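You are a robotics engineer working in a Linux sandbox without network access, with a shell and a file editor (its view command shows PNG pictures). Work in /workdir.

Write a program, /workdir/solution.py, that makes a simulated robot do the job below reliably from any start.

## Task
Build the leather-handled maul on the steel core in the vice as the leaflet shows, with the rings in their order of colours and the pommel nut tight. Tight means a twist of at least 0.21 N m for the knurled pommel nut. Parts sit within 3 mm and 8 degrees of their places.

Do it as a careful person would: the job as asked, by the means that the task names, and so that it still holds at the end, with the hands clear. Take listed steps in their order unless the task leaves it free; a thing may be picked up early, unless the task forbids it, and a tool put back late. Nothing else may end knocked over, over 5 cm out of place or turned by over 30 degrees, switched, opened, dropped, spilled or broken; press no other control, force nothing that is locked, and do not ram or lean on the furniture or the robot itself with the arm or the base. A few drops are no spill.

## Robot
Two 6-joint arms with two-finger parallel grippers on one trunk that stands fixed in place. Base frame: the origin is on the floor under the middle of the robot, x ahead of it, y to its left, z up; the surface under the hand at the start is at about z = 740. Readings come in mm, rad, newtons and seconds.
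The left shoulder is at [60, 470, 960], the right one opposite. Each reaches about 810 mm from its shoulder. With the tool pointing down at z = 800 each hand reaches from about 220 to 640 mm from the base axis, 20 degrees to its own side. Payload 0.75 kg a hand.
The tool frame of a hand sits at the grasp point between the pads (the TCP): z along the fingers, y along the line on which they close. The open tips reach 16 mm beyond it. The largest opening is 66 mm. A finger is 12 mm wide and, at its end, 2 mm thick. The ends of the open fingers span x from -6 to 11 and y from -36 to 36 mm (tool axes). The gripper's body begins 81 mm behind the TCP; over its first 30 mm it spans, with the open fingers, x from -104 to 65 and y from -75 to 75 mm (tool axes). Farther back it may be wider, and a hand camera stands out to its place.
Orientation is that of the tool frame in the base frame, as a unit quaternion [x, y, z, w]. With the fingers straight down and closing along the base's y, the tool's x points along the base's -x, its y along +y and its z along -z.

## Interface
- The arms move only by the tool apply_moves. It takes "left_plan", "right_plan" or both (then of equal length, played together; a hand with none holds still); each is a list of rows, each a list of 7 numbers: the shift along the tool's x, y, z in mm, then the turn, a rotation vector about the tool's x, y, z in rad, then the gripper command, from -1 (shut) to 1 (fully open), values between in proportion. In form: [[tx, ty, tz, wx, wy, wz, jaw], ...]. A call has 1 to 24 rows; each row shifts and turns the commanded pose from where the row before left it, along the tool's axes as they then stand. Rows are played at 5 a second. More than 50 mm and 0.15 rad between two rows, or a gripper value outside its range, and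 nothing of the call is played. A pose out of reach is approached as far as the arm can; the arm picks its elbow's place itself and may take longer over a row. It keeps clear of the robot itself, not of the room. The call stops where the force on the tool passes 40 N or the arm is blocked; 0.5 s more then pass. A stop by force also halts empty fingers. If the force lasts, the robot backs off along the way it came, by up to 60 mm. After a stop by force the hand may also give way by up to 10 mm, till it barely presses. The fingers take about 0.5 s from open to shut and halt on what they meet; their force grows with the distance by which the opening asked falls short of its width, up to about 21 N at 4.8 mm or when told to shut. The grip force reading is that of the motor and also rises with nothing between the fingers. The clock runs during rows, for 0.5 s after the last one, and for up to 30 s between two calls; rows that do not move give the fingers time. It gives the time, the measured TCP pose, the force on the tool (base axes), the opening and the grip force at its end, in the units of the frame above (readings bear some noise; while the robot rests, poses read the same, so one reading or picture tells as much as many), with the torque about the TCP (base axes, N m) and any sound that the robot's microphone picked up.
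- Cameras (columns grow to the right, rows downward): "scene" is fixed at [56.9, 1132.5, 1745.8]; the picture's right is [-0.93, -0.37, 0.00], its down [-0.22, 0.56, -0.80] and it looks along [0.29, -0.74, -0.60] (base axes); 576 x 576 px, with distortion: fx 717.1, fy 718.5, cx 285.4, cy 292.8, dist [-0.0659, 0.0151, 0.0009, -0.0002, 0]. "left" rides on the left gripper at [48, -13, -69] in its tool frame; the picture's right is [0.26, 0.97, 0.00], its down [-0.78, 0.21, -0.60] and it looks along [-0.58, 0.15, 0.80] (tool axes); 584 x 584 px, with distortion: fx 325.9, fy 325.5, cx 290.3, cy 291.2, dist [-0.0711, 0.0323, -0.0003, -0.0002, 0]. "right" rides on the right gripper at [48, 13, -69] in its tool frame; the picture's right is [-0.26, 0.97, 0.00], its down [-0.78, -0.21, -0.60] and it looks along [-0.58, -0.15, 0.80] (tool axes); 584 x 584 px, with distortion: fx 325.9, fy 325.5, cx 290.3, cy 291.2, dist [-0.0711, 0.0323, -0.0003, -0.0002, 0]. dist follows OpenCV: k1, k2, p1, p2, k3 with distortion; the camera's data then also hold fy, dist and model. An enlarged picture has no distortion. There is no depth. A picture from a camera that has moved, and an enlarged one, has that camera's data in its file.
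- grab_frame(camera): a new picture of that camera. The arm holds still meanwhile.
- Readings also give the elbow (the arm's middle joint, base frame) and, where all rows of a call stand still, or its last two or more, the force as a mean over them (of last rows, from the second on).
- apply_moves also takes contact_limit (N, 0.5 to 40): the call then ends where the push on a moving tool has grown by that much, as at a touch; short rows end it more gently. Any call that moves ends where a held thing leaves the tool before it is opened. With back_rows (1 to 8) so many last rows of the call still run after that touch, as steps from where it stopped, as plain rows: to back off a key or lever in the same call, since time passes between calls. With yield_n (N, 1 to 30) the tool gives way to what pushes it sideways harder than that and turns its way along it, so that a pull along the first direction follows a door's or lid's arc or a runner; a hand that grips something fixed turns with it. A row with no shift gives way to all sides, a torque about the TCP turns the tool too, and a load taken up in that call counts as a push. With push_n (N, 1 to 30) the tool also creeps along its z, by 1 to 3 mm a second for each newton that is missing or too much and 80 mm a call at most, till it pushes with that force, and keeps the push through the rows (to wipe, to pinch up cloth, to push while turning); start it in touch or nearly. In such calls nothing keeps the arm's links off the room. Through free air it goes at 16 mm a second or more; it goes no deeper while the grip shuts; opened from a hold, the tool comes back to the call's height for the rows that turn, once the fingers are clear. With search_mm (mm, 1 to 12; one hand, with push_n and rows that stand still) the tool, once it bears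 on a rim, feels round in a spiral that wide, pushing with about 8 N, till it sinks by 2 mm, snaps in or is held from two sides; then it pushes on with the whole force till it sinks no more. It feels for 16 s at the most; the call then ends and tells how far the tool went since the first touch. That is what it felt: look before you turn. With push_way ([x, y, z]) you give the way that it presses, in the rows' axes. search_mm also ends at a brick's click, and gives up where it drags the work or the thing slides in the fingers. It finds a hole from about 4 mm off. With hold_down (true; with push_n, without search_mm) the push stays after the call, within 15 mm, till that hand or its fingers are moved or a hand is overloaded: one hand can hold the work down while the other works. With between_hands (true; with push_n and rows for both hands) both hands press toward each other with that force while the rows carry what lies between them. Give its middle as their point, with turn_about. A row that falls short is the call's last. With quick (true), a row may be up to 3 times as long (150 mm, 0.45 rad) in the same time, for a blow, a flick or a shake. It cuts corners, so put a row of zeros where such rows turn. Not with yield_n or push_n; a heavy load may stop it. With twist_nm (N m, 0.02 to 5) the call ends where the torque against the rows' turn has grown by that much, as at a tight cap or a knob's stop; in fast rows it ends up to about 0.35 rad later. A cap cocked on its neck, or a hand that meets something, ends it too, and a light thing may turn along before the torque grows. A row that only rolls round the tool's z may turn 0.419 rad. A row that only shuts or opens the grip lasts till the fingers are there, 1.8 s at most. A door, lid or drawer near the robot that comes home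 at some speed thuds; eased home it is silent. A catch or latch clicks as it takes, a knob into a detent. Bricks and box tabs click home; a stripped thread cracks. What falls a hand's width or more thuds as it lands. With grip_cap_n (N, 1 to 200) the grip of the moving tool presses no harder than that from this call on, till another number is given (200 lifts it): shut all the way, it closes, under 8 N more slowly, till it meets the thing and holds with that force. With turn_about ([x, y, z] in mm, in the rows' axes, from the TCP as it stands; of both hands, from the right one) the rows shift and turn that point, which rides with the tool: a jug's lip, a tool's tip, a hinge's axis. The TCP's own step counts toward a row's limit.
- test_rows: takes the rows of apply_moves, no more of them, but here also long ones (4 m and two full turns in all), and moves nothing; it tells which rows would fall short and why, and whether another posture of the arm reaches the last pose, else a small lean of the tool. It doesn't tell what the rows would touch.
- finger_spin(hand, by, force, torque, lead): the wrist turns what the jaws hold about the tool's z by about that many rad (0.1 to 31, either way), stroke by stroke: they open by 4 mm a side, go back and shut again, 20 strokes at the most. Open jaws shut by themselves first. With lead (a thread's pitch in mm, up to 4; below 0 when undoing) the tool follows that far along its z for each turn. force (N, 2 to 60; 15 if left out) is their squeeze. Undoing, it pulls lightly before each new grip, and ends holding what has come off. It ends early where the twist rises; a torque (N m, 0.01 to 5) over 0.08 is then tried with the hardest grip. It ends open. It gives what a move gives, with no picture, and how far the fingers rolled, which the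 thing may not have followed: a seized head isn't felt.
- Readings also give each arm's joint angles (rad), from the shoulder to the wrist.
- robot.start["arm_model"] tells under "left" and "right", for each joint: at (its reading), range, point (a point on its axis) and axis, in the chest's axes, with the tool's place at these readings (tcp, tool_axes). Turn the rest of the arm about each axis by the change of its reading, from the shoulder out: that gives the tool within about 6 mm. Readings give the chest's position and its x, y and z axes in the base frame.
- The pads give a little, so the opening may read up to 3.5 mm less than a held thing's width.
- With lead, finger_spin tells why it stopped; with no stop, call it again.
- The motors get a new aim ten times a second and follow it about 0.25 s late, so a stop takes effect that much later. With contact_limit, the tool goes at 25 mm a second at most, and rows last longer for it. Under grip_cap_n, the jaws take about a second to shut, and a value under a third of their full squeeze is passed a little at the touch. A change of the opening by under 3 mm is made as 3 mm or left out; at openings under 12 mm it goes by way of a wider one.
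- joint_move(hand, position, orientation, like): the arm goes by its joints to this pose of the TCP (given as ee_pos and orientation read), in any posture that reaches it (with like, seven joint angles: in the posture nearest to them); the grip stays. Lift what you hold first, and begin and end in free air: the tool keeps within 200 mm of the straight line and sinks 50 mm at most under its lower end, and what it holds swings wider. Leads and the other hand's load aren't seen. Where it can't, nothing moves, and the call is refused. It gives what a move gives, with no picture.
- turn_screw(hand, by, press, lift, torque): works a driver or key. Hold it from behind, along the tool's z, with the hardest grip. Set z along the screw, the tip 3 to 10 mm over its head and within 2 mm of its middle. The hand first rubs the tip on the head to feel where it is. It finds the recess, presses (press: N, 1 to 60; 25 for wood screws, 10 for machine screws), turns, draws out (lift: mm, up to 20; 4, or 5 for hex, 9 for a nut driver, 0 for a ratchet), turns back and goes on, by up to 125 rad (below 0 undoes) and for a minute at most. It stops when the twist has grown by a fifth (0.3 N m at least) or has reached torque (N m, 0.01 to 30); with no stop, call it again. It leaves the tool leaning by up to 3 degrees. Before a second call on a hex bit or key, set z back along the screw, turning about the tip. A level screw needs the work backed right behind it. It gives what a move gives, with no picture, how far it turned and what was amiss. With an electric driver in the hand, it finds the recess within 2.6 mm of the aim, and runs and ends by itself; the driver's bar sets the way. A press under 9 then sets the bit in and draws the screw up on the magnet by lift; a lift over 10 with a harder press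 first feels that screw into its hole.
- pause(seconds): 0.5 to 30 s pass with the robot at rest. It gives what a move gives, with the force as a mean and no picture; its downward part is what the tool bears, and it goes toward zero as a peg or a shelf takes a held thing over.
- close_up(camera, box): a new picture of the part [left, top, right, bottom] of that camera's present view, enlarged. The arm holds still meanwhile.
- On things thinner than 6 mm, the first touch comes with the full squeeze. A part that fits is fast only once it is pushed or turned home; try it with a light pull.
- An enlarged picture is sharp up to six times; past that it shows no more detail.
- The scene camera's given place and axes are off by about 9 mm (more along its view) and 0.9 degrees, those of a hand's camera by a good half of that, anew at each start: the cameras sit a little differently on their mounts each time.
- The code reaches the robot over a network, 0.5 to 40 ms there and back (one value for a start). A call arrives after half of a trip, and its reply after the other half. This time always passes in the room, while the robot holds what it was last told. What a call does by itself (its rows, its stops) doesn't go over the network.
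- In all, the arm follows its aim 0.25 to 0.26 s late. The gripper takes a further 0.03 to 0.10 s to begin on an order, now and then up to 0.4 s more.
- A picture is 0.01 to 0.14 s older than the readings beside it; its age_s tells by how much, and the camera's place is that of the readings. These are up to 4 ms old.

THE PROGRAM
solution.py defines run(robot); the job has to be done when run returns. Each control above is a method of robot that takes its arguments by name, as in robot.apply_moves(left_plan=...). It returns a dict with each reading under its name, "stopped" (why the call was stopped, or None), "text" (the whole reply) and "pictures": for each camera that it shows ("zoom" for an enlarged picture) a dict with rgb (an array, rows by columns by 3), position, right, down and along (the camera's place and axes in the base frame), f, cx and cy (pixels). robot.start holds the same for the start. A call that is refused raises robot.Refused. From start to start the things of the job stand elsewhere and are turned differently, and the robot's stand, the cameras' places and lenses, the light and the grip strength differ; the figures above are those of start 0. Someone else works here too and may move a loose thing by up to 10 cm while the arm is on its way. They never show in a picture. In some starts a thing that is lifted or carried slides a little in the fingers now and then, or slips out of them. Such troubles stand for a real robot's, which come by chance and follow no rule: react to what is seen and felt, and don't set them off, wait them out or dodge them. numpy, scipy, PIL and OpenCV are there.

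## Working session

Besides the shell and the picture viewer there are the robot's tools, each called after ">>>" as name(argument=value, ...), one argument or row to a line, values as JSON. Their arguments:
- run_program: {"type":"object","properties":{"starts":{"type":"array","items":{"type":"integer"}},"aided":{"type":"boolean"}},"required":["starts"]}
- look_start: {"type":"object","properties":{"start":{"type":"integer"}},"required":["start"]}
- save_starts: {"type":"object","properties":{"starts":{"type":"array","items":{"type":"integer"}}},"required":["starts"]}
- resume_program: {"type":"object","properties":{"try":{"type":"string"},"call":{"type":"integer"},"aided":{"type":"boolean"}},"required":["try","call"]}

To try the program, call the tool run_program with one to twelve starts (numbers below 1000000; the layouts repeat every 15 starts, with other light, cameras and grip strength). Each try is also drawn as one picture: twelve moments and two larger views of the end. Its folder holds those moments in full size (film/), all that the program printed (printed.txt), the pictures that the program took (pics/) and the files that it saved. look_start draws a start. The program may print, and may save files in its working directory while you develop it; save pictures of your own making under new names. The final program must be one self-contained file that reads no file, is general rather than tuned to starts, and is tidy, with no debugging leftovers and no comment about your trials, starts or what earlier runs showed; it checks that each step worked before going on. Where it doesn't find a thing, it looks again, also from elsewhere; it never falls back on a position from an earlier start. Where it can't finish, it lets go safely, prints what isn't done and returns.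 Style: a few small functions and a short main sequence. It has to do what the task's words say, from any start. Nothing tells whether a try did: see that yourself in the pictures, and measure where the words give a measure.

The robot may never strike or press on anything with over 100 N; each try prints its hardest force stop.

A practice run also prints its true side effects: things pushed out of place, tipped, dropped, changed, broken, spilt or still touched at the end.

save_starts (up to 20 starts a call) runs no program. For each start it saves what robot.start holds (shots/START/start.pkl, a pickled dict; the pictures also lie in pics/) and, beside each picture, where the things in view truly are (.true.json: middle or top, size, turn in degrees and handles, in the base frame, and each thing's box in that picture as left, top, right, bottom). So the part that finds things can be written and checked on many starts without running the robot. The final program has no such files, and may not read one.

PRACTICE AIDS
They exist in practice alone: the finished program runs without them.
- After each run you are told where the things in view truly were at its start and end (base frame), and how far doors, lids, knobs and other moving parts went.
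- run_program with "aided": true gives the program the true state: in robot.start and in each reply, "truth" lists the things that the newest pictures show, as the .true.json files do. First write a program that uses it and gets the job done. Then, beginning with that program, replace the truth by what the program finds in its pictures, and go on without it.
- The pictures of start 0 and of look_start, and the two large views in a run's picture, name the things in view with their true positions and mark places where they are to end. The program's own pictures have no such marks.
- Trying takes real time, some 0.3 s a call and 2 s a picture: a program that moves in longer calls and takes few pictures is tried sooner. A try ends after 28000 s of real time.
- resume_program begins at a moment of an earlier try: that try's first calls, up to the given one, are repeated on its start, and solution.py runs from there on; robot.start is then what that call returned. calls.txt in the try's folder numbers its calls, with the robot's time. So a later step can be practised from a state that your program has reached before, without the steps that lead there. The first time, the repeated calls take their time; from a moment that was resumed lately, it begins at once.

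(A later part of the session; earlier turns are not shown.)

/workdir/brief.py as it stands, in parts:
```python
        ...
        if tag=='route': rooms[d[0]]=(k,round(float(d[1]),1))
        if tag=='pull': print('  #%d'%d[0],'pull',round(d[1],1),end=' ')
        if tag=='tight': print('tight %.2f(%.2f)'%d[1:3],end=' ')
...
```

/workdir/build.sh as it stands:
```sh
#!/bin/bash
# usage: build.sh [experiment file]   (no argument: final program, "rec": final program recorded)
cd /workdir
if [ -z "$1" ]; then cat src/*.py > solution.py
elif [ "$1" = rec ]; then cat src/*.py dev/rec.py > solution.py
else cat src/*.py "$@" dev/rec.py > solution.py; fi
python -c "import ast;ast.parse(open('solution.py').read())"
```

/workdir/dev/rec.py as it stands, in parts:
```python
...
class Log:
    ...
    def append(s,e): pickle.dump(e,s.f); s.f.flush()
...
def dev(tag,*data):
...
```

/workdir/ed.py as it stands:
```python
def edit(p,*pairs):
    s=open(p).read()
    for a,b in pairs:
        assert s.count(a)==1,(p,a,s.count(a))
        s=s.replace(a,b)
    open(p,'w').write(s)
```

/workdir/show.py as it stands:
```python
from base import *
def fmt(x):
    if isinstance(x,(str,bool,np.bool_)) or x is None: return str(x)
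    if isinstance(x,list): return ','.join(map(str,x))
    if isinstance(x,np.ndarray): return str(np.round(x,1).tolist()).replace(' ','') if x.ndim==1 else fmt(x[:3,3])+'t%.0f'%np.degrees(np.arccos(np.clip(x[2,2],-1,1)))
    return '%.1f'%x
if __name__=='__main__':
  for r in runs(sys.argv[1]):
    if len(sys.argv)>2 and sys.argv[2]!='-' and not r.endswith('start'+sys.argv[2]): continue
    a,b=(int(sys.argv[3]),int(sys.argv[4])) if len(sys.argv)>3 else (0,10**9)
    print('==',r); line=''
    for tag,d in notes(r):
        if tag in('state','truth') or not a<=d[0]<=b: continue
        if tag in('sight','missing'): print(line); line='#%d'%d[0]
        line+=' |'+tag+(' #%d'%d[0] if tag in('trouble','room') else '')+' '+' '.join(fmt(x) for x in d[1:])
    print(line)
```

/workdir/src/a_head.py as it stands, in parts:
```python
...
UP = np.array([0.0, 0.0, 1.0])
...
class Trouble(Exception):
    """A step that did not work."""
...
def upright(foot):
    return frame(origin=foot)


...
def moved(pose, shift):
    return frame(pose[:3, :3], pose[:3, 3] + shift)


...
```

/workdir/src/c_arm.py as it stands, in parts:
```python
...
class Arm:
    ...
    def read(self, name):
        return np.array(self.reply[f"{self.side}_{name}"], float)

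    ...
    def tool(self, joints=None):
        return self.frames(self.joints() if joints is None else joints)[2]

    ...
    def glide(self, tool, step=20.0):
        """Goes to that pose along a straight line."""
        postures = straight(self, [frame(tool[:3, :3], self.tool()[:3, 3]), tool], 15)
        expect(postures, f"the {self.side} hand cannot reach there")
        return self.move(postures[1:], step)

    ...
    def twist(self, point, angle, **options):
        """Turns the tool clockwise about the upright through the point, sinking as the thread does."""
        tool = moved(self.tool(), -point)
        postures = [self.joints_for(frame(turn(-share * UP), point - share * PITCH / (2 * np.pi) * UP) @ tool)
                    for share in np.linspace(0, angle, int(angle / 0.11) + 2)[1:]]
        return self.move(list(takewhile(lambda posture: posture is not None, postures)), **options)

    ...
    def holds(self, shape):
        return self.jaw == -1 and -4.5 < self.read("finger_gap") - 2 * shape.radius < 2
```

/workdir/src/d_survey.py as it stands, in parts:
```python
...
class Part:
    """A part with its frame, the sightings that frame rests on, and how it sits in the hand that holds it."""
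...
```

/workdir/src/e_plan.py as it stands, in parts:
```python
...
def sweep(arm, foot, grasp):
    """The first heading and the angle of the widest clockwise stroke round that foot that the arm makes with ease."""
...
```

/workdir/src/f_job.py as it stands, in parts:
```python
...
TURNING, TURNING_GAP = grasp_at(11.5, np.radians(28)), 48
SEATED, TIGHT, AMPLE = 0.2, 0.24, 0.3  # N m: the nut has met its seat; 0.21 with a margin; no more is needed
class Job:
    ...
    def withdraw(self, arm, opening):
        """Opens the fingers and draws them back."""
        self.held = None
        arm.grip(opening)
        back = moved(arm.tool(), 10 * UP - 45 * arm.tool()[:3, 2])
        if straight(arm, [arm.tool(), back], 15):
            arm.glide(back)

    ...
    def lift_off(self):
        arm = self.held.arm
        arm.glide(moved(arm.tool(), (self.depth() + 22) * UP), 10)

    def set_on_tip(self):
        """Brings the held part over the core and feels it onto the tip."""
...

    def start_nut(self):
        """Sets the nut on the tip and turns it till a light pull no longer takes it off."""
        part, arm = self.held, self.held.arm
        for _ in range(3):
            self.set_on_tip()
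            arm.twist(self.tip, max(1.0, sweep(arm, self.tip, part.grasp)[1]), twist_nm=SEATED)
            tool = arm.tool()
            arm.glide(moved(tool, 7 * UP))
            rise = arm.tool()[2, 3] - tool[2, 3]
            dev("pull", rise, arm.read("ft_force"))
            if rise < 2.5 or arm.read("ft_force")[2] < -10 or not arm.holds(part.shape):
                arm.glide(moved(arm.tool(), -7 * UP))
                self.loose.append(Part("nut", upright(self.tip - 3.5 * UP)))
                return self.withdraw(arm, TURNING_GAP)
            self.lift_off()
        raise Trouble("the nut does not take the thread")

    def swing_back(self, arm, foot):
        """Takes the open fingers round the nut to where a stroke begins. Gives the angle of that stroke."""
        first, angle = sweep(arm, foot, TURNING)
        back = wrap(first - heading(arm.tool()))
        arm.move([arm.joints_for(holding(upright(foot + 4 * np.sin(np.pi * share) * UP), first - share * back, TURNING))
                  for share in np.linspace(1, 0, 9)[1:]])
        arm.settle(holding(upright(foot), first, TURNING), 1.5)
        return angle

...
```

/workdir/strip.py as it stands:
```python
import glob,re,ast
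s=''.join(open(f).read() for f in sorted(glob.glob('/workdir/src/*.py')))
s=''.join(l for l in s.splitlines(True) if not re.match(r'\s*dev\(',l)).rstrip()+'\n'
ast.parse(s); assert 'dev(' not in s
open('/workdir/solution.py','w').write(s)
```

```bash
cd /workdir && python - <<'E'
s=open('src/f_job.py').read()
a=s.index("    def start_nut(self):"); b=s.index("    def swing_back(")
s=s[:a]+'''    def comes_along(self):
        """Pulls lightly upward. True where the held part follows."""
        arm = self.held.arm
        start = arm.tool()[2, 3]
        for _ in range(8):
            arm.glide(moved(arm.tool(), 3 * UP))
            dev("pull", arm.tool()[2, 3] - start, arm.read("ft_force"))
            if arm.read("ft_force")[2] < -8 or not arm.holds(self.held.shape):
                break
            if arm.tool()[2, 3] > start + 5:
                return True
        return False

    def start_nut(self):
        """Sets the nut on the tip and turns it till a light pull no longer takes it off."""
        part, arm = self.held, self.held.arm
        for _ in range(3):
            self.set_on_tip()
            arm.twist(self.tip, max(1.0, sweep(arm, self.tip, part.grasp)[1]), twist_nm=SEATED)
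            if not self.comes_along():
                self.loose.append(Part("nut", upright(self.tip - 3.5 * UP)))
                return self.withdraw(arm, TURNING_GAP)
            self.lift_off()
        raise Trouble("the nut does not take the thread")

'''+s[b:]
open('src/f_job.py','w').write(s)
from ed import edit
edit('brief.py',("print('  #%d'%d[0],'pull',round(d[1],1),end=' ')","print(' pull %.1f/%.0f'%(d[1],d[2][2]),end=' ')"))
E
./build.sh rec
```

```text
(no output)
```

>>> run_program(
  starts=[128,129,130,131,133,134],
  aided=true,
)

```text
start 128: the program ran to its end; ended at 1280 s after 573 calls; force stops 0; side effects: none; picture: runs/048_start128/film.png
truly, at the start (base frame, mm): wide brass washer middle [351.0, -47.0, 744.0], turned 121.0 degrees; maul head middle [472.0, 270.0, 775.0], turned 83.0 degrees; tapered brass ferrule middle [555.0, 77.0, 748.0], turned -17.0 degrees; leather handle ring middle [322.0, -240.0, 747.0], turned 65.0 degrees; leather handle ring middle [521.0, -138.0, 747.0], turned 106.0 degrees; leather handle ring middle [676.0, -196.0, 747.0], turned 65.0 degrees; leather handle ring middle [428.0, 141.0, 747.0], turned 150.0 degrees; leather handle ring middle [566.0, 391.0, 747.0], turned 125.0 degrees; leather handle ring middle [511.0, -257.0, 747.0], turned -75.0 degrees; leather handle ring middle [321.0, 55.0, 747.0], turned -42.0 degrees; steel butt ring middle [373.0, -155.0, 745.0], turned -177.0 degrees; knurled pommel nut middle [467.0, -107.0, 751.0], turned 105.0 degrees
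truly, at the end (base frame, mm): wide brass washer middle [465.0, 20.0, 778.0], turned -180.0 degrees; maul head middle [465.0, 20.0, 818.0], turned 54.0 degrees; tapered brass ferrule middle [465.0, 20.0, 861.0], turned 3.0 degrees; leather handle ring middle [465.0, 20.0, 876.0], turned 33.0 degrees; leather handle ring middle [465.0, 20.0, 946.0], turned 83.0 degrees; leather handle ring middle [465.0, 20.0, 904.0], turned 93.0 degrees; leather handle ring middle [465.0, 20.0, 918.0], turned 80.0 degrees; leather handle ring middle [465.0, 20.0, 932.0], turned 43.0 degrees; leather handle ring middle [465.0, 20.0, 890.0], turned -21.0 degrees; leather handle ring middle [465.0, 20.0, 960.0], turned -31.0 degrees; steel butt ring middle [465.0, 20.0, 971.0], turned 153.0 degrees; knurled pommel nut middle [465.0, 20.0, 988.0], turned 74.0 degrees
Trouble: the left hand stopped in row 10 (left hand): the held thing left the tool; the commanded pose is now the measured one.
The nut took a twist of 0.29 N m.
The maul is built and its nut is tight.

start 129: the program ran to its end; ended at 1409 s after 642 calls; force stops 0; side effects: none; picture: runs/048_start129/film.png
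truly, at the start (base frame, mm): wide brass washer middle [344.0, 124.0, 744.0], turned 22.0 degrees; maul head middle [564.0, 264.0, 775.0], turned -110.0 degrees; tapered brass ferrule middle [256.0, -50.0, 748.0], turned -32.0 degrees; leather handle ring middle [425.0, -129.0, 747.0], turned 6.0 degrees; leather handle ring middle [389.0, -56.0, 747.0], turned -176.0 degrees; leather handle ring middle [535.0, 185.0, 747.0], turned -21.0 degrees; leather handle ring middle [329.0, 55.0, 747.0], turned -80.0 degrees; leather handle ring middle [546.0, -30.0, 747.0], turned 110.0 degrees; leather handle ring middle [632.0, -31.0, 747.0], turned -83.0 degrees; leather handle ring middle [251.0, 274.0, 747.0], turned 92.0 degrees; steel butt ring middle [574.0, 49.0, 745.0], turned -138.0 degrees; knurled pommel nut middle [504.0, -172.0, 751.0], turned -52.0 degrees
truly, at the end (base frame, mm): wide brass washer middle [465.0, 20.0, 778.0], turned 0.0 degrees; maul head middle [465.0, 20.0, 818.0], turned -93.0 degrees; tapered brass ferrule middle [465.0, 20.0, 861.0], turned 47.0 degrees; leather handle ring middle [465.0, 20.0, 876.0], turned -99.0 degrees; leather handle ring middle [465.0, 20.0, 890.0], turned 164.0 degrees; leather handle ring middle [465.0, 20.0, 904.0], turned -67.0 degrees; leather handle ring middle [465.0, 20.0, 918.0], turned -120.0 degrees; leather handle ring middle [465.0, 20.0, 932.0], turned 99.0 degrees; leather handle ring middle [465.0, 20.0, 946.0], turned -123.0 degrees; leather handle ring middle [465.0, 20.0, 959.0], turned 148.0 degrees; steel butt ring middle [465.0, 20.0, 971.0], turned -122.0 degrees; knurled pommel nut middle [465.0, 20.0, 988.0], turned -106.0 degrees
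Trouble: the left hand stopped in row 6 (left hand): the held thing left the tool; the commanded pose is now the measured one.
Trouble: the right hand stopped in row 8 (right hand): the held thing left the tool; the commanded pose is now the measured one.
The nut took a twist of 0.40 N m.
The maul is built and its nut is tight.

start 130: the program ran to its end; ended at 1077 s after 457 calls; force stops 0; side effects: none; picture: runs/048_start130/film.png
truly, at the start (base frame, mm): wide brass washer middle [320.0, -202.0, 744.0], turned 174.0 degrees; maul head middle [532.0, -239.0, 775.0], turned -41.0 degrees; tapered brass ferrule middle [394.0, -203.0, 748.0], turned -158.0 degrees; leather handle ring middle [616.0, -56.0, 747.0], turned 173.0 degrees; leather handle ring middle [489.0, 68.0, 747.0], turned 71.0 degrees; leather handle ring middle [502.0, 0.0, 747.0], turned 87.0 degrees; leather handle ring middle [379.0, 161.0, 747.0], turned -96.0 degrees; leather handle ring middle [542.0, 127.0, 747.0], turned -111.0 degrees; leather handle ring middle [440.0, -359.0, 747.0], turned 123.0 degrees; leather handle ring middle [568.0, -5.0, 747.0], turned -123.0 degrees; steel butt ring middle [383.0, -89.0, 745.0], turned -59.0 degrees; knurled pommel nut middle [521.0, -332.0, 751.0], turned 173.0 degrees
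truly, at the end (base frame, mm): wide brass washer middle [465.0, -130.0, 778.0], turned -105.0 degrees; maul head middle [465.0, -130.0, 818.0], turned -73.0 degrees; tapered brass ferrule middle [465.0, -130.0, 861.0], turned -156.0 degrees; leather handle ring middle [465.0, -130.0, 876.0], turned -167.0 degrees; leather handle ring middle [465.0, -130.0, 890.0], turned 52.0 degrees; leather handle ring middle [465.0, -130.0, 904.0], turned 86.0 degrees; leather handle ring middle [465.0, -130.0, 918.0], turned -125.0 degrees; leather handle ring middle [465.0, -130.0, 932.0], turned -103.0 degrees; leather handle ring middle [465.0, -130.0, 946.0], turned 93.0 degrees; leather handle ring middle [465.0, -130.0, 959.0], turned -109.0 degrees; steel butt ring middle [466.0, -130.0, 971.0], turned -37.0 degrees; knurled pommel nut middle [465.0, -130.0, 988.0], turned -172.0 degrees
The nut took a twist of 0.37 N m.
The maul is built and its nut is tight.

start 131: the program ran to its end; ended at 1196 s after 530 calls; force stops 0; side effects: none; picture: runs/048_start131/film.png
truly, at the start (base frame, mm): wide brass washer middle [438.0, 93.0, 744.0], turned 149.0 degrees; maul head middle [337.0, -59.0, 775.0], turned -85.0 degrees; tapered brass ferrule middle [584.0, -62.0, 748.0], turned -47.0 degrees; leather handle ring middle [633.0, -211.0, 747.0], turned 37.0 degrees; leather handle ring middle [244.0, -35.0, 747.0], turned 161.0 degrees; leather handle ring middle [312.0, -215.0, 747.0], turned -13.0 degrees; leather handle ring middle [563.0, 189.0, 747.0], turned 81.0 degrees; leather handle ring middle [631.0, 24.0, 747.0], turned -16.0 degrees; leather handle ring middle [507.0, -345.0, 747.0], turned -67.0 degrees; leather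 handle ring middle [376.0, -202.0, 747.0], turned -9.0 degrees; steel butt ring middle [578.0, -414.0, 745.0], turned 88.0 degrees; knurled pommel nut middle [512.0, -268.0, 751.0], turned 82.0 degrees
truly, at the end (base frame, mm): wide brass washer middle [465.0, -129.0, 778.0], turned 129.0 degrees; maul head middle [465.0, -129.0, 818.0], turned -155.0 degrees; tapered brass ferrule middle [465.0, -129.0, 861.0], turned -125.0 degrees; leather handle ring middle [465.0, -130.0, 959.0], turned 56.0 degrees; leather handle ring middle [465.0, -130.0, 945.0], turned 104.0 degrees; leather handle ring middle [465.0, -130.0, 904.0], turned -68.0 degrees; leather handle ring middle [465.0, -130.0, 918.0], turned 37.0 degrees; leather handle ring middle [465.0, -130.0, 932.0], turned -23.0 degrees; leather handle ring middle [465.0, -130.0, 890.0], turned -58.0 degrees; leather handle ring middle [465.0, -130.0, 876.0], turned -19.0 degrees; steel butt ring middle [465.0, -130.0, 971.0], turned 116.0 degrees; knurled pommel nut middle [465.0, -130.0, 988.0], turned 26.0 degrees
Trouble: the red ring is not on its seat.
The nut took a twist of 0.33 N m.
The maul is built and its nut is tight.

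start 133: the program ran to its end; ended at 1088 s after 448 calls; force stops 0; side effects: none; picture: runs/048_start133/film.png
truly, at the start (base frame, mm): wide brass washer middle [407.0, 106.0, 744.0], turned 49.0 degrees; maul head middle [533.0, 259.0, 775.0], turned 114.0 degrees; tapered brass ferrule middle [553.0, 55.0, 748.0], turned -20.0 degrees; leather handle ring middle [575.0, -112.0, 747.0], turned 107.0 degrees; leather handle ring middle [315.0, -80.0, 747.0], turned -2.0 degrees; leather handle ring middle [376.0, 201.0, 747.0], turned 82.0 degrees; leather handle ring middle [376.0, 12.0, 747.0], turned -56.0 degrees; leather handle ring middle [547.0, 161.0, 747.0], turned 157.0 degrees; leather handle ring middle [252.0, -187.0, 747.0], turned -37.0 degrees; leather handle ring middle [427.0, 235.0, 747.0], turned 93.0 degrees; steel butt ring middle [515.0, -318.0, 745.0], turned 13.0 degrees; knurled pommel nut middle [461.0, -158.0, 751.0], turned -103.0 degrees
truly, at the end (base frame, mm): wide brass washer middle [465.0, -30.0, 778.0], turned 48.0 degrees; maul head middle [465.0, -30.0, 818.0], turned 85.0 degrees; tapered brass ferrule middle [465.0, -30.0, 861.0], turned -4.0 degrees; leather handle ring middle [465.0, -30.0, 959.0], turned 126.0 degrees; leather handle ring middle [465.0, -30.0, 890.0], turned 50.0 degrees; leather handle ring middle [465.0, -30.0, 932.0], turned 79.0 degrees; leather handle ring middle [465.0, -30.0, 918.0], turned -26.0 degrees; leather handle ring middle [465.0, -30.0, 904.0], turned 109.0 degrees; leather handle ring middle [465.0, -30.0, 945.0], turned -98.0 degrees; leather handle ring middle [465.0, -30.0, 876.0], turned 113.0 degrees; steel butt ring middle [465.0, -30.0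, 971.0], turned 1.0 degrees; knurled pommel nut middle [465.0, -30.0, 988.0], turned 176.0 degrees
The nut took a twist of 0.30 N m.
The maul is built and its nut is tight.

start 134: the program ran to its end; ended at 1165 s after 503 calls; force stops 0; side effects: none; picture: runs/048_start134/film.png
truly, at the start (base frame, mm): wide brass washer middle [597.0, 96.0, 744.0], turned -107.0 degrees; maul head middle [582.0, -79.0, 775.0], turned -10.0 degrees; tapered brass ferrule middle [549.0, -337.0, 748.0], turned -37.0 degrees; leather handle ring middle [324.0, -46.0, 747.0], turned 122.0 degrees; leather handle ring middle [276.0, -196.0, 747.0], turned -144.0 degrees; leather handle ring middle [295.0, 39.0, 747.0], turned -35.0 degrees; leather handle ring middle [485.0, 165.0, 747.0], turned -46.0 degrees; leather handle ring middle [412.0, 103.0, 747.0], turned -109.0 degrees; leather handle ring middle [357.0, -228.0, 747.0], turned 45.0 degrees; leather handle ring middle [472.0, 32.0, 747.0], turned -69.0 degrees; steel butt ring middle [591.0, -240.0, 745.0], turned 39.0 degrees; knurled pommel nut middle [433.0, -259.0, 751.0], turned 178.0 degrees
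truly, at the end (base frame, mm): wide brass washer middle [465.0, -130.0, 778.0], turned -165.0 degrees; maul head middle [465.0, -130.0, 818.0], turned -168.0 degrees; tapered brass ferrule middle [465.0, -130.0, 861.0], turned -65.0 degrees; leather handle ring middle [465.0, -130.0, 876.0], turned 112.0 degrees; leather handle ring middle [465.0, -130.0, 945.0], turned 151.0 degrees; leather handle ring middle [465.0, -130.0, 932.0], turned -67.0 degrees; leather handle ring middle [465.0, -130.0, 918.0], turned -47.0 degrees; leather handle ring middle [465.0, -130.0, 904.0], turned -129.0 degrees; leather handle ring middle [465.0, -130.0, 890.0], turned 94.0 degrees; leather handle ring middle [465.0, -130.0, 959.0], turned -80.0 degrees; steel butt ring middle [465.0, -130.0, 971.0], turned 58.0 degrees; knurled pommel nut middle [465.0, -130.0, 988.0], turned 108.0 degrees
Trouble: the right hand stopped in row 12 (right hand): the held thing left the tool; the commanded pose is now the measured one.
The nut took a twist of 0.32 N m.
The maul is built and its nut is tight.
```

```bash
cd /workdir && python brief.py 48 | cut -c1-230
```

```text
== 048_start128 lifts 13
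  #93 grasp head [-0.4  0.1 -6. ] 1deg 0.0
  #207 TROUBLE red ring 6.5s after grip [ 433.  150. 1063.] stopped in row 10 (left hand): the held thing left the tool; the comma
     moved: [('red ring', [402, 183, 747], 0)]
     moved: [('red ring', [402, 183, 747], 0)]
  #260 found red ring [401.9,184.0,740.0]t0
 pull -0.0/-1  pull 0.0/-3  pull 0.1/-4  pull 0.1/-5  pull 0.2/-7  pull 0.3/-8 tight 0.28(0.06) tight 0.29(0.07)   room {}   turns 24 total 5.9 ['1.57', '1.57', '1.57', '1.57', '1.56', '0.97*']
== 048_start129 lifts 14
  #134 TROUBLE brown ring 5.5s after grip [ 405. -102.  979.] stopped in row 6 (left hand): the held thing left the tool; the comman
     moved: [('brown ring', [372, -111, 747], 180)]
     moved: [('brown ring', [372, -111, 747], 180)]
  #188 found brown ring [371.0,-113.3,740.0]t0
  #324 TROUBLE black ring 6.2s after grip [ 601.  -53. 1028.] stopped in row 8 (right hand): the held thing left the tool; the comma
     moved: [('brown ring', [465, 20, 876], 180), ('black ring', [608, -50, 747], 0)]
     moved: [('brown ring', [465, 20, 876], 180), ('black ring', [608, -50, 747], 0)]
  #377 found black ring [607.2,-53.4,740.0]t0
 pull 0.2/-6  pull 0.3/-10 tight 0.30(0.08) tight 0.40(0.07)   room {}   turns 24 total 6.0 ['1.57', '1.57', '1.57', '1.58', '1.57', '1.57']
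== 048_start130 lifts 12
  #233 grasp teal ring [-0.9  0.6  0.4] 14deg 0.0
  #283 seat brown ring [0.7 0.  0.5] 1.9
  #300 grasp butt ring [ 4.8 -1.   3.5] 5deg 0.0
  #307 sight nut [-0.2 -0.1] 1.8
 pull 0.0/12  pull 0.0/10  pull 0.1/7  pull 0.1/4  pull 0.0/3  pull 0.0/-0  pull 0.1/-2  pull 0.2/-5 tight 0.31(0.06) tight 0.37(0.06)   room {}   turns 20 total 6.0 ['1.93', '1.92', '1.92', '1.92', '1.91', '1.28*']
== 048_start131 lifts 12
  #204 grasp red ring [-2.9 -0.1 -1. ] 15deg 0.0
  #222 seat red ring [0.4 0.3 0.5] 1.6
  #222 TROUBLE red ring  0 None
     moved: []
  #274 found red ring [464.0,-134.7,911.0]t0
 pull 0.1/-3  pull 0.1/-4  pull 0.2/-6  pull 0.3/-10 tight 0.05(0.09) tight 0.31(0.06) tight 0.33(0.07)   room {}   turns 20 total 5.9 ['1.91', '1.92', '1.92', '1.92', '1.92', '0.46*']
== 048_start133 lifts 12
 pull 0.1/7  pull 0.1/4  pull 0.2/3  pull 0.2/1  pull 0.3/-2  pull 0.5/-3  pull 0.6/-5  pull 0.7/-6 tight 0.29(0.08) tight 0.30(0.07)   room {}   turns 20 total 6.0 ['1.92', '1.91', '1.92', '1.91', '1.92', '1.06*']
== 048_start134 lifts 14
  #83 TROUBLE head 6.8s after grip [ 571. -126. 1081.] stopped in row 12 (right hand): the held thing left the tool; the comm
     moved: [('head', [579, 14, 767], 90)]
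     moved: [('head', [579, 14, 767], 90)]
  #136 found head [605.3,-9.6,767.6]t91
  #151 put 0.4 [349.5,211.0,740.4] 0.5
 pull -0.0/-3  pull 0.1/-6  pull 0.1/-9 tight 0.32(0.09) tight 0.31(0.07)   room {152: ('head', 5.7)}   turns 20 total 6.0 ['1.92', '1.92', '1.92', '1.92', '1.92', '1.11*']
```

```bash
cd /workdir && ls && python strip.py && wc -l solution.py && awk 'length>120' solution.py | wc -l && grep -n "dev(" solution.py | head
```

```text
base.py
brief.py
build.sh
calls.py
chk.py
colstat.py
cores.pkl
cores.py
design.py
dev
devlib.py
ed.py
exp1.py
exp2.py
exp3.py
holes.py
kfit.py
kin0.py
lag.py
mont.py
nutend.py
old
picks.py
pics
runs
shots
show.py
solution.py
src
start0
strip.py
t1.py
t2.py
tany.py
tany2.py
tba.py
tcal.py
tcore.py
tdet.py
tfit.py
thand.py
tmiss.py
todd.py
tplan.py
tplay.py
tsee.py
tset.py
tvote.py
v
vis.py
1279 solution.py
0
```

```bash
cd /workdir && sed -n 1,420p solution.py
```

```text
"""Builds the leather-handled maul on the steel core in the vice. Lengths in mm, angles in rad."""
from collections import Counter, namedtuple
from copy import copy
from itertools import compress, product, takewhile

import cv2
import numpy as np
from scipy.ndimage import gaussian_filter, map_coordinates
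from scipy.optimize import least_squares
from scipy.spatial.transform import Rotation

BENCH = 740.0
UP = np.array([0.0, 0.0, 1.0])
BORE, PITCH = 5.4, 1.5
CORE_RADIUS, CORE_TOP, THREAD_LENGTH, COLLAR_TOP = 5.0, BENCH + 249, 14.0, BENCH + 34
STAND_FRONT, STAND_TOP, LEAFLET_FRONT = 190.0, BENCH + 92, 707.0  # the free bench lies between stand and leaflets


class Shape:
    """A round part: its colour class, the height at which it is held, and its rims as (radius, height)."""

    def __init__(self, colour, hold, *rims):
        self.colour, self.hold, self.rims = colour, hold, rims
        self.radius, self.wall = max(rims)
        self.top, self.height = rims[-1]
        self.opening = min(2 * self.radius + 12, 66)
        self.reversible = rims[0][0] == self.top


SHAPES = {
    "washer": Shape("brass", 5.0, (23, 0), (24, 1), (24, 8), (23, 9)),
    "head": Shape("pale", 48.0, (25, 0), (27, 2), (27, 68), (25, 70)),
    "ferrule": Shape("brass", 4.5, (22, 0.3), (22, 7), (14, 16)),
    "brown ring": Shape("brown", 6.5, (14.5, 0.3), (14.5, 13.9)),
    "black ring": Shape("black", 6.5, (16, 0.3), (16, 13.9)),
    "teal ring": Shape("teal", 6.5, (17, 0.3), (17, 13.9)),
    "red ring": Shape("red", 6.5, (17.5, 0.3), (17.5, 13.9)),
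    "butt ring": Shape("pale", 5.0, (16.7, 0), (18, 1.3), (18, 8.7), (16.7, 10)),
    "nut": Shape("brass", 10.0, (14, 0), (15, 1), (15, 16.5), (11, 20.5), (5, 22.6)),
}
LEAFLET = ["washer", "head", "ferrule", "brown ring", "black ring", "teal ring", "red ring",
           "teal ring", "black ring", "brown ring", "butt ring", "nut"]


class Trouble(Exception):
    """A step that did not work."""


def expect(condition, trouble):
    if not condition:
        raise Trouble(trouble)


# ---------------------------------------------------------------- geometry

def turn(vector):
    """The axes that a rotation vector gives."""
    return Rotation.from_rotvec(vector).as_matrix()


def unit(vector):
    return vector / np.linalg.norm(vector, axis=-1, keepdims=True)


def frame(axes=np.eye(3), origin=0.0):
    """A pose, or a stack of poses, as 4 x 4 matrices."""
    pose = np.zeros(max(np.shape(axes)[:-2], np.shape(origin)[:-1]) + (4, 4))
    pose[..., :3, :3], pose[..., :3, 3], pose[..., 3, 3] = axes, origin, 1
    return pose


def upright(foot):
    return frame(origin=foot)


def wrap(angle):
    return (angle + np.pi) % (2 * np.pi) - np.pi


def nudge(turn_and_shift):
    return frame(turn(turn_and_shift[:3]), turn_and_shift[3:])


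def moved(pose, shift):
    return frame(pose[:3, :3], pose[:3, 3] + shift)


def apply(pose, points):
    """A point or a list of points, given in a frame or in each of a stack of frames, as seen from outside."""
    placed = np.atleast_2d(points) @ pose[..., :3, :3].swapaxes(-1, -2) + pose[..., None, :3, 3]
    return placed if np.ndim(points) == 2 else placed[..., 0, :]


def lattice(*ranges):
    """All points with their coordinates from these ranges."""
    return np.stack(np.meshgrid(*ranges), -1).astype(float)


def circle(radius, height, count=24, start=0.0, end=2 * np.pi):
    angle = start + (np.arange(count) + 0.5) / count * (end - start)
    return np.c_[radius * np.cos(angle), radius * np.sin(angle), np.full(count, float(height))]


# ---------------------------------------------------------------- pictures

class View:
    """A picture with its lens, the arm that took it and the camera's place (origin, axes)."""

    def __init__(self, picture, arm, joints):
        self.rgb = np.asarray(picture["rgb"], np.uint8)
        self.focal = np.array([picture["f"], picture.get("fy", picture["f"])])
        self.centre = np.array([picture["cx"], picture["cy"]])
        self.dist = np.array(picture.get("dist", np.zeros(5)), float)
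        self.arm, self.joints = arm, joints
        self.locate()

    def locate(self):
        pose = self.arm.camera(self.joints)
        self.axes, self.origin = pose[:3, :3], pose[:3, 3]

    def pixels(self, points):
        local = (points - self.origin) @ self.axes
        flat = np.clip(local[..., :2] / np.maximum(local[..., 2:], 1.0), -3, 3)
        x, y, (k1, k2, p1, p2, _) = flat[..., :1], flat[..., 1:], self.dist
        r2 = x * x + y * y
        bent = flat * (1 + k1 * r2 + k2 * r2 * r2 + 2 * (p1 * y + p2 * x)) + r2 * [p2, p1]
        return bent * self.focal + self.centre

    def flat(self, pixels):
        """Pixels as slopes of their rays in the camera's axes."""
        lens = np.array([[self.focal[0], 0, self.centre[0]], [0, self.focal[1], self.centre[1]], [0, 0, 1]])
        return cv2.undistortPoints(np.asarray(pixels, float).reshape(-1, 1, 2), lens, self.dist).reshape(-1, 2)

    def ray(self, point):
        return self.flat(self.pixels(point))[0]

    def on_plane(self, flat, height):
        rays = np.c_[flat, np.ones(len(flat))] @ self.axes.T
        return self.origin + rays * (height - self.origin[2]) / np.minimum(rays[:, 2:], -1e-3)

    def scale(self, point):
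        """Pixels to a millimetre at this point."""
        return self.focal[0] / max((point - self.origin) @ self.axes[:, 2], 30.0)

    def sample(self, image, points):
        """The image's values at points in space, or at pixels."""
        at = np.moveaxis(self.pixels(points) if points.shape[-1] == 3 else points, -1, 0)[::-1]
        layers = [map_coordinates(layer, at, np.float32, 1, cval=np.nan)
                  for layer in np.atleast_3d(image).transpose(2, 0, 1)]
        return np.stack(layers, -1) if image.ndim == 3 else layers[0]

    def contrast(self, inner, outer):
        """How unlike the picture is at two sets of points, with strong edges toned down."""
        step = np.nan_to_num(self.sample(self.rgb, outer) - self.sample(self.rgb, inner))
        return np.sqrt(np.linalg.norm(step, axis=-1))

    def colours(self):
        """One mask for each colour class, judged against the wood of the bench."""
        red, green, blue = np.log(cv2.GaussianBlur(np.float32(self.rgb), (0, 0), 0.8) + 4).transpose(2, 0, 1)
        tint = np.dstack([red - green, blue - green, green])
        wood = (abs(tint[..., 0] - 0.33) < 0.22) & (abs(tint[..., 1] + 0.38) < 0.25)
        usual = np.median(tint[wood], axis=0) if wood.any() else np.array([0.31, -0.35, 4.4])
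        wood &= (abs(tint - usual)[..., :2] < 0.15).all(2)
        weight = cv2.blur(wood.astype(np.float32), (151, 151))[..., None]
        local = (cv2.blur(tint * wood[..., None], (151, 151)) + 0.03 * usual) / (weight + 0.03)
        red, blue, light = (tint - local).transpose(2, 0, 1)
        grey = (red < -0.1) & (red > -0.5) & (blue > 0.05)
        masks = {"brass": (red + blue < -0.28) & (blue < 0.05), "pale": grey & (light > -0.35),
                 "black": (red > -0.5) & (red < 0.05) & (blue > 0.1) & (light < -0.35),
                 "brown": (red > 0.18) & (red - blue > 0.33) & (blue < 0.02), "red": (red > 0.45) & (blue >= 0.02),
                 "teal": (red < -0.7) & (blue > 0.2), "green": (red < -0.5) & (blue > 0) & (light < 0.1)}
        masks["any"] = np.any(list(masks.values()), axis=0)
        masks["light"] = np.log(self.rgb.max(2) + 6.0)
        return {name: mask.astype(np.float32) for name, mask in masks.items()}


def facing(view, places, points):
    """The points round each place, with their x pointing away from the camera."""
    away = unit((places - view.origin) * [1, 1, 0])[:, None]
    return places[:, None] + points[:, :1] * away + points[:, 1:2] * np.cross(UP, away) + points[:, 2:] * UP


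def likeness(view, masks, kind, places):
    """How much it looks as if that part stood at each of the places: 0 to 1."""
    shape = SHAPES[kind]

    def seen(image, points, unseen=0.0):
        return np.nan_to_num(view.sample(image, facing(view, places, points)), nan=unseen)

    face = circle((BORE + shape.top) / 2, shape.height)
    edge = circle(shape.radius - 1.5, shape.wall)
    around = np.r_[circle(shape.radius + 2, shape.wall, 10, -1.9, 1.9), circle(shape.radius + 2, 0, 10, 1.3, 5.0),
                   circle(shape.top + 3, shape.height, 4, -0.7, 0.7)]
    mask = masks[shape.colour]
    score = seen(mask, np.r_[face, edge]).mean(1) * (1 - seen(mask + masks["any"], around, 1).mean(1) / 2)
    if kind == "nut":
        return score * seen(mask, circle(3, shape.height, 6)).mean(1) ** 0.3
    bright = masks["light"]
    rim = np.percentile(seen(bright, circle(BORE + 2, shape.height, 12)), 20, axis=1)
    hole = np.percentile(seen(bright, circle(BORE - 2, shape.height, 8), 9), 80, axis=1)
    return score * np.clip((rim - hole) / 0.35, 0, 1)


def best_near(score, start, reach, levels=3, count=7):
    """The best point of ever finer grids round the start; an axis without reach stays as it is."""
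    reach = np.array(reach, float)
    for _ in range(levels):
        grid = lattice(*[np.linspace(-r, r, count if r else 1) for r in reach]).reshape(-1, len(reach))
        scores = score(start + grid)
        start, reach = start + grid[scores.argmax()], reach * 2 / (count - 1)
    return start, scores.max()


def centre_on_hole(view, top):
    """The middle of the dark hole near that point of a part's top."""
    rim = np.clip(1.0 / view.scale(top), 0.4, 2.0)

    def darkness(tops):
        inside, outside = (view.sample(view.rgb, tops[:, None] + circle(radius, 0, 32)).max(2)
                           for radius in (BORE - rim, BORE + rim))
        step = np.nan_to_num(outside - inside)
        return (np.sign(step) * np.sqrt(abs(step))).mean(1)

    return best_near(darkness, top, [4, 4, 0], 4)[0]


Sighting = namedtuple("Sighting", "view kind score flat")


def find_parts(view, kinds=SHAPES):
    """The parts that stand on the bench in this picture, each with the ray to the middle of its top."""
    masks, found = view.colours(), []
    size = view.scale(view.origin * [1, 1, 0] + BENCH * UP + 150 * view.axes[:, 2] * [1, 1, 0])
    step, width = max(2, int(1.5 * size)), max(5, int(12 * size))
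    for kind in kinds:
        shape = SHAPES[kind]
        rows, columns = np.nonzero(cv2.blur(masks[shape.colour], (width, width))[::step, ::step] > 0.2)
        if not len(rows):
            continue
        places = view.on_plane(view.flat(np.c_[columns, rows] * step), BENCH + shape.height) - shape.height * UP
        places = places[(abs(places[:, 0] - 460) < 330) & (abs(places[:, 1]) < 620)
                        & (unit(view.origin - places)[:, 2] > 0.45)]
        places = places[np.nan_to_num(view.sample(masks[shape.colour], facing(
            view, places, circle(shape.radius + 9, shape.height / 2, 8)))).mean(1) < 0.6]
        scores = likeness(view, masks, kind, places)
        while len(scores) and scores.max() > 0.4:
            best = places[scores.argmax()]
            found.append((scores.max(), kind, best + shape.height * UP))
            scores[np.linalg.norm(places - best, axis=1) < 25] = 0
    kept = []
    for score, kind, top in sorted(found, key=lambda entry: -entry[0] + 0.3 * (entry[1] == "nut")):
        if all(np.linalg.norm(view.pixels(top) - view.pixels(other)) > 20 * view.scale(top) for _, _, other in kept):
            kept.append((score, kind, top if kind == "nut" else centre_on_hole(view, top)))
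    return [Sighting(view, kind, score, view.ray(top)) for score, kind, top in kept]


# ---------------------------------------------------------------- fitting the outline of a part

DISTINCT = 1.6  # a part is taken to be there where its outline fits so many times better than beside it


def body(shape, count=36):
    """Points on the rims of a part, in its own frame."""
    return np.concatenate([circle(radius, height, count) for radius, height in shape.rims])


def resting(shape, axes):
    """The frame of a part turned that way that rests on a level plane, from the point of the plane under its middle."""
    lowest = (body(shape) @ axes[..., 2, :, None]).min(-2)
    return frame(axes, np.concatenate([-axes[..., :2, 2] * shape.height / 2, -lowest], -1))


def outline(view, shape, poses, blur):
    """Pixels just inside and just outside the part's outline, for each of its poses."""
    ways, rays = circle(1, 0, 120)[:, :2], circle(1, 0, 60)[:, :2]
    rims = view.pixels(apply(poses, body(shape)))
    middles = rims.mean(1, keepdims=True)
    extent = ((rims - middles) @ ways.T).max(1)
    edge = middles + rays * (extent[:, None] / np.maximum(rays @ ways.T, 1e-3)).min(2)[..., None]
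    side = max(1.2, blur * view.scale(poses[0, :3, 3])) * rays
    return edge - side, edge + side


def outline_score(view, shape, poses, blur):
    """How well the part's outline and the hole that faces the camera lie on edges of the picture, for each pose."""
    from_top = apply(np.linalg.inv(poses), view.origin)[:, 2] > shape.height / 2
    faces = poses @ upright(np.outer(from_top, shape.height * UP))
    hole = view.contrast(*(apply(faces, circle(BORE + way * max(blur, 0.5), 0)) for way in (-1, 1))).mean(1)
    return view.contrast(*outline(view, shape, poses, blur)).mean(1) + 0.3 * hole * (shape.top > BORE)


def fit_outline(views, shape, pose, reach, shares=(0.6, 0.4, 0.15)):
    """The pose near this one that fits the pictures best. Reach: shifts along its axes and turns about x and y."""
    def changed(changes):
        axes, middle = turn(changes[:, 3:] @ np.eye(2, 3) * 0.03), shape.hold * UP
        return pose @ frame(axes, middle - axes @ middle + changes[:, :3])

    def score(changes, blur):
        fit = np.mean([outline_score(view, shape, changed(changes), blur) for view in views], axis=0)
        return fit - 0.12 * np.log1p(changes ** 2).sum(1)

    dice, fits = np.random.default_rng(0), []
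    for share in shares:
        changes = dice.normal(size=(240, 5)) * reach * share
        for blur in 2 * share * 0.7 ** np.arange(9):
            kept = changes[score(changes, blur).argsort()[-24:]]
            changes = np.r_[kept, kept[-6:].mean(0) + dice.normal(size=(140, 24)) @ (kept - kept.mean(0)) / 4.5]
        fits.append(kept[-1])
    return changed(np.array(fits))[score(np.array(fits), 0.25).argmax()]


def distinctness(views, shape, pose):
    """How many times better the outline fits in this pose than some way beside it."""
    poses = np.array([pose] + [moved(pose, shift) for shift in circle(9, 0, 12)])
    scores = np.mean([outline_score(view, shape, poses, 0.25) for view in views], axis=0)
    return scores[0] / max(np.median(scores[1:]), 1.0)


# ---------------------------------------------------------------- arms

UPPER_ARM, FOREARM, HAND = 305.9, 300.0, 200.0
LOWEST = np.array([-3.0, -1.5, 0.15, -2.9, 0.1, -2.9])
HIGHEST = np.array([3.0, 1.40, 2.8, 2.9, 2.17, 2.9])
# How far the readings may be off: six joints, the arm's foot (turn, shift) and its camera (turn, shift).
DOUBT = np.repeat([0.03, 0.06, 0.01, 6.0, 0.01, 4.0], 3)
WIDEST = 66.0
PINCH = np.array([4.0, 0.0, 14.5])  # where the fingertips, which toe in, hold a thing


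def limb(roll, pitch, length):
    axes = turn(np.multiply.outer(roll, UP)) @ turn(np.multiply.outer(pitch, [0, 1, 0]))
    return frame(axes, axes[..., 2] * length)


def chain(joints):
    """The frames of elbow, wrist and tool as seen from the shoulder."""
    swing, lean, bend, twist, pitch, roll = joints.T
    elbow = limb(swing, lean, UPPER_ARM)
    wrist = elbow @ limb(0, bend, FOREARM)
    return elbow, wrist, wrist @ limb(twist, pitch, HAND) @ limb(roll, 0, 0)


def solve(tool):
    """The joints for a tool frame as seen from the shoulder; out of reach, the elbow is straight."""
    x, y, z = tool[:3, 3] - HAND * tool[:3, 2]
    stretch = (x * x + y * y + z * z - UPPER_ARM ** 2 - FOREARM ** 2) / (2 * UPPER_ARM * FOREARM)
    bend = np.arccos(np.clip(stretch, -1, 1))
    swing = np.arctan2(y, x)
    lean = np.arctan2(np.hypot(x, y), z) - np.arctan2(FOREARM * np.sin(bend), UPPER_ARM + FOREARM * np.cos(bend))
    rest = limb(swing, lean + bend, 0)[:3, :3].T @ tool[:3, :3]
    return np.array([swing, lean, bend, np.arctan2(rest[1, 2], rest[0, 2]), np.arccos(np.clip(rest[2, 2], -1, 1)),
                     np.arctan2(rest[2, 1], -rest[2, 0])])


def lead(joints, way):
    """How far the command must lie beyond these readings, for the sag and for friction that way."""
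    out = np.hypot(*chain(joints)[1][:2, 3])
    return (np.array([0, -3.5 - 0.03 * out, -10, 0, -2, 0]) + way * np.array([4.5, 3 + 0.017 * out, 6, 0, 0, 0])) / 1000


def rows_through(postures):
    """The shifts and turns that take the tool from each posture to the next."""
    poses = chain(np.array(postures))[2]
    steps = np.linalg.inv(poses[:-1]) @ poses[1:]
    return np.c_[steps[:, :3, 3], Rotation.from_matrix(steps[:, :3, :3]).as_rotvec()]


def camera_axes(picture):
    return Rotation.from_matrix(np.c_[picture["right"], picture["down"], picture["along"]]).as_matrix()


def heading(tool):
    """Where the fingers point, as seen from above."""
    return np.arctan2(-tool[0, 1], tool[1, 1])


class Arm:
    """One arm: where its readings say it is, where it truly is, and how to get it somewhere else."""

    def __init__(self, robot, side):
        self.robot, self.side, self.reply = robot, side, robot.start
        self.sign = 1 if side == "left" else -1
        self.shoulder = np.add(robot.start["chest position"], robot.start["arm_model"][side]["point"][1]).round()
        self.errors, self.way, self.jaw = np.zeros(len(DOUBT)), np.zeros(6), 1.0
        self.ahead = lead(self.joints(), self.way)
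        self.mount = frame(self.read_pose()[:3, :3].T @ camera_axes(robot.start["pictures"][side]),
                           [48, -13 * self.sign, -69])

    def read(self, name):
        return np.array(self.reply[f"{self.side}_{name}"], float)

    def read_pose(self):
        return frame(Rotation.from_quat(self.read("orientation")).as_matrix(), self.read("ee_pos") - self.shoulder)

    def joints(self):
        return solve(self.read_pose())

    def frames(self, joints):
        """The true frames of elbow, wrist and tool at these joint readings."""
        foot = moved(nudge(self.errors[6:12]), self.shoulder)
        return [foot @ link for link in chain(joints + self.errors[:6])]

    def tool(self, joints=None):
        return self.frames(self.joints() if joints is None else joints)[2]

    def camera(self, joints):
        return self.tool(joints) @ self.mount @ nudge(self.errors[12:])

    def joints_for(self, tool):
        """The joint readings that truly put the tool there, or None where it is out of reach."""
        joints = solve(np.linalg.inv(moved(nudge(self.errors[6:12]), self.shoulder)) @ tool)
        readings = joints - self.errors[:6]
        return readings if joints[2] > 0.1 and (readings > LOWEST).all() and (readings < HIGHEST).all() else None

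    def look(self, box=None):
        """A picture from the hand's camera, or an enlarged part of it."""
        picture = (self.robot.grab_frame(camera=self.side)["pictures"][self.side] if box is None else
                   self.robot.close_up(camera=self.side, box=[int(edge) for edge in box])["pictures"]["zoom"])
        joints = solve(frame(camera_axes(picture) @ self.mount[:3, :3].T, self.read_pose()[:3, 3]))
        return View(picture, self, joints)
```

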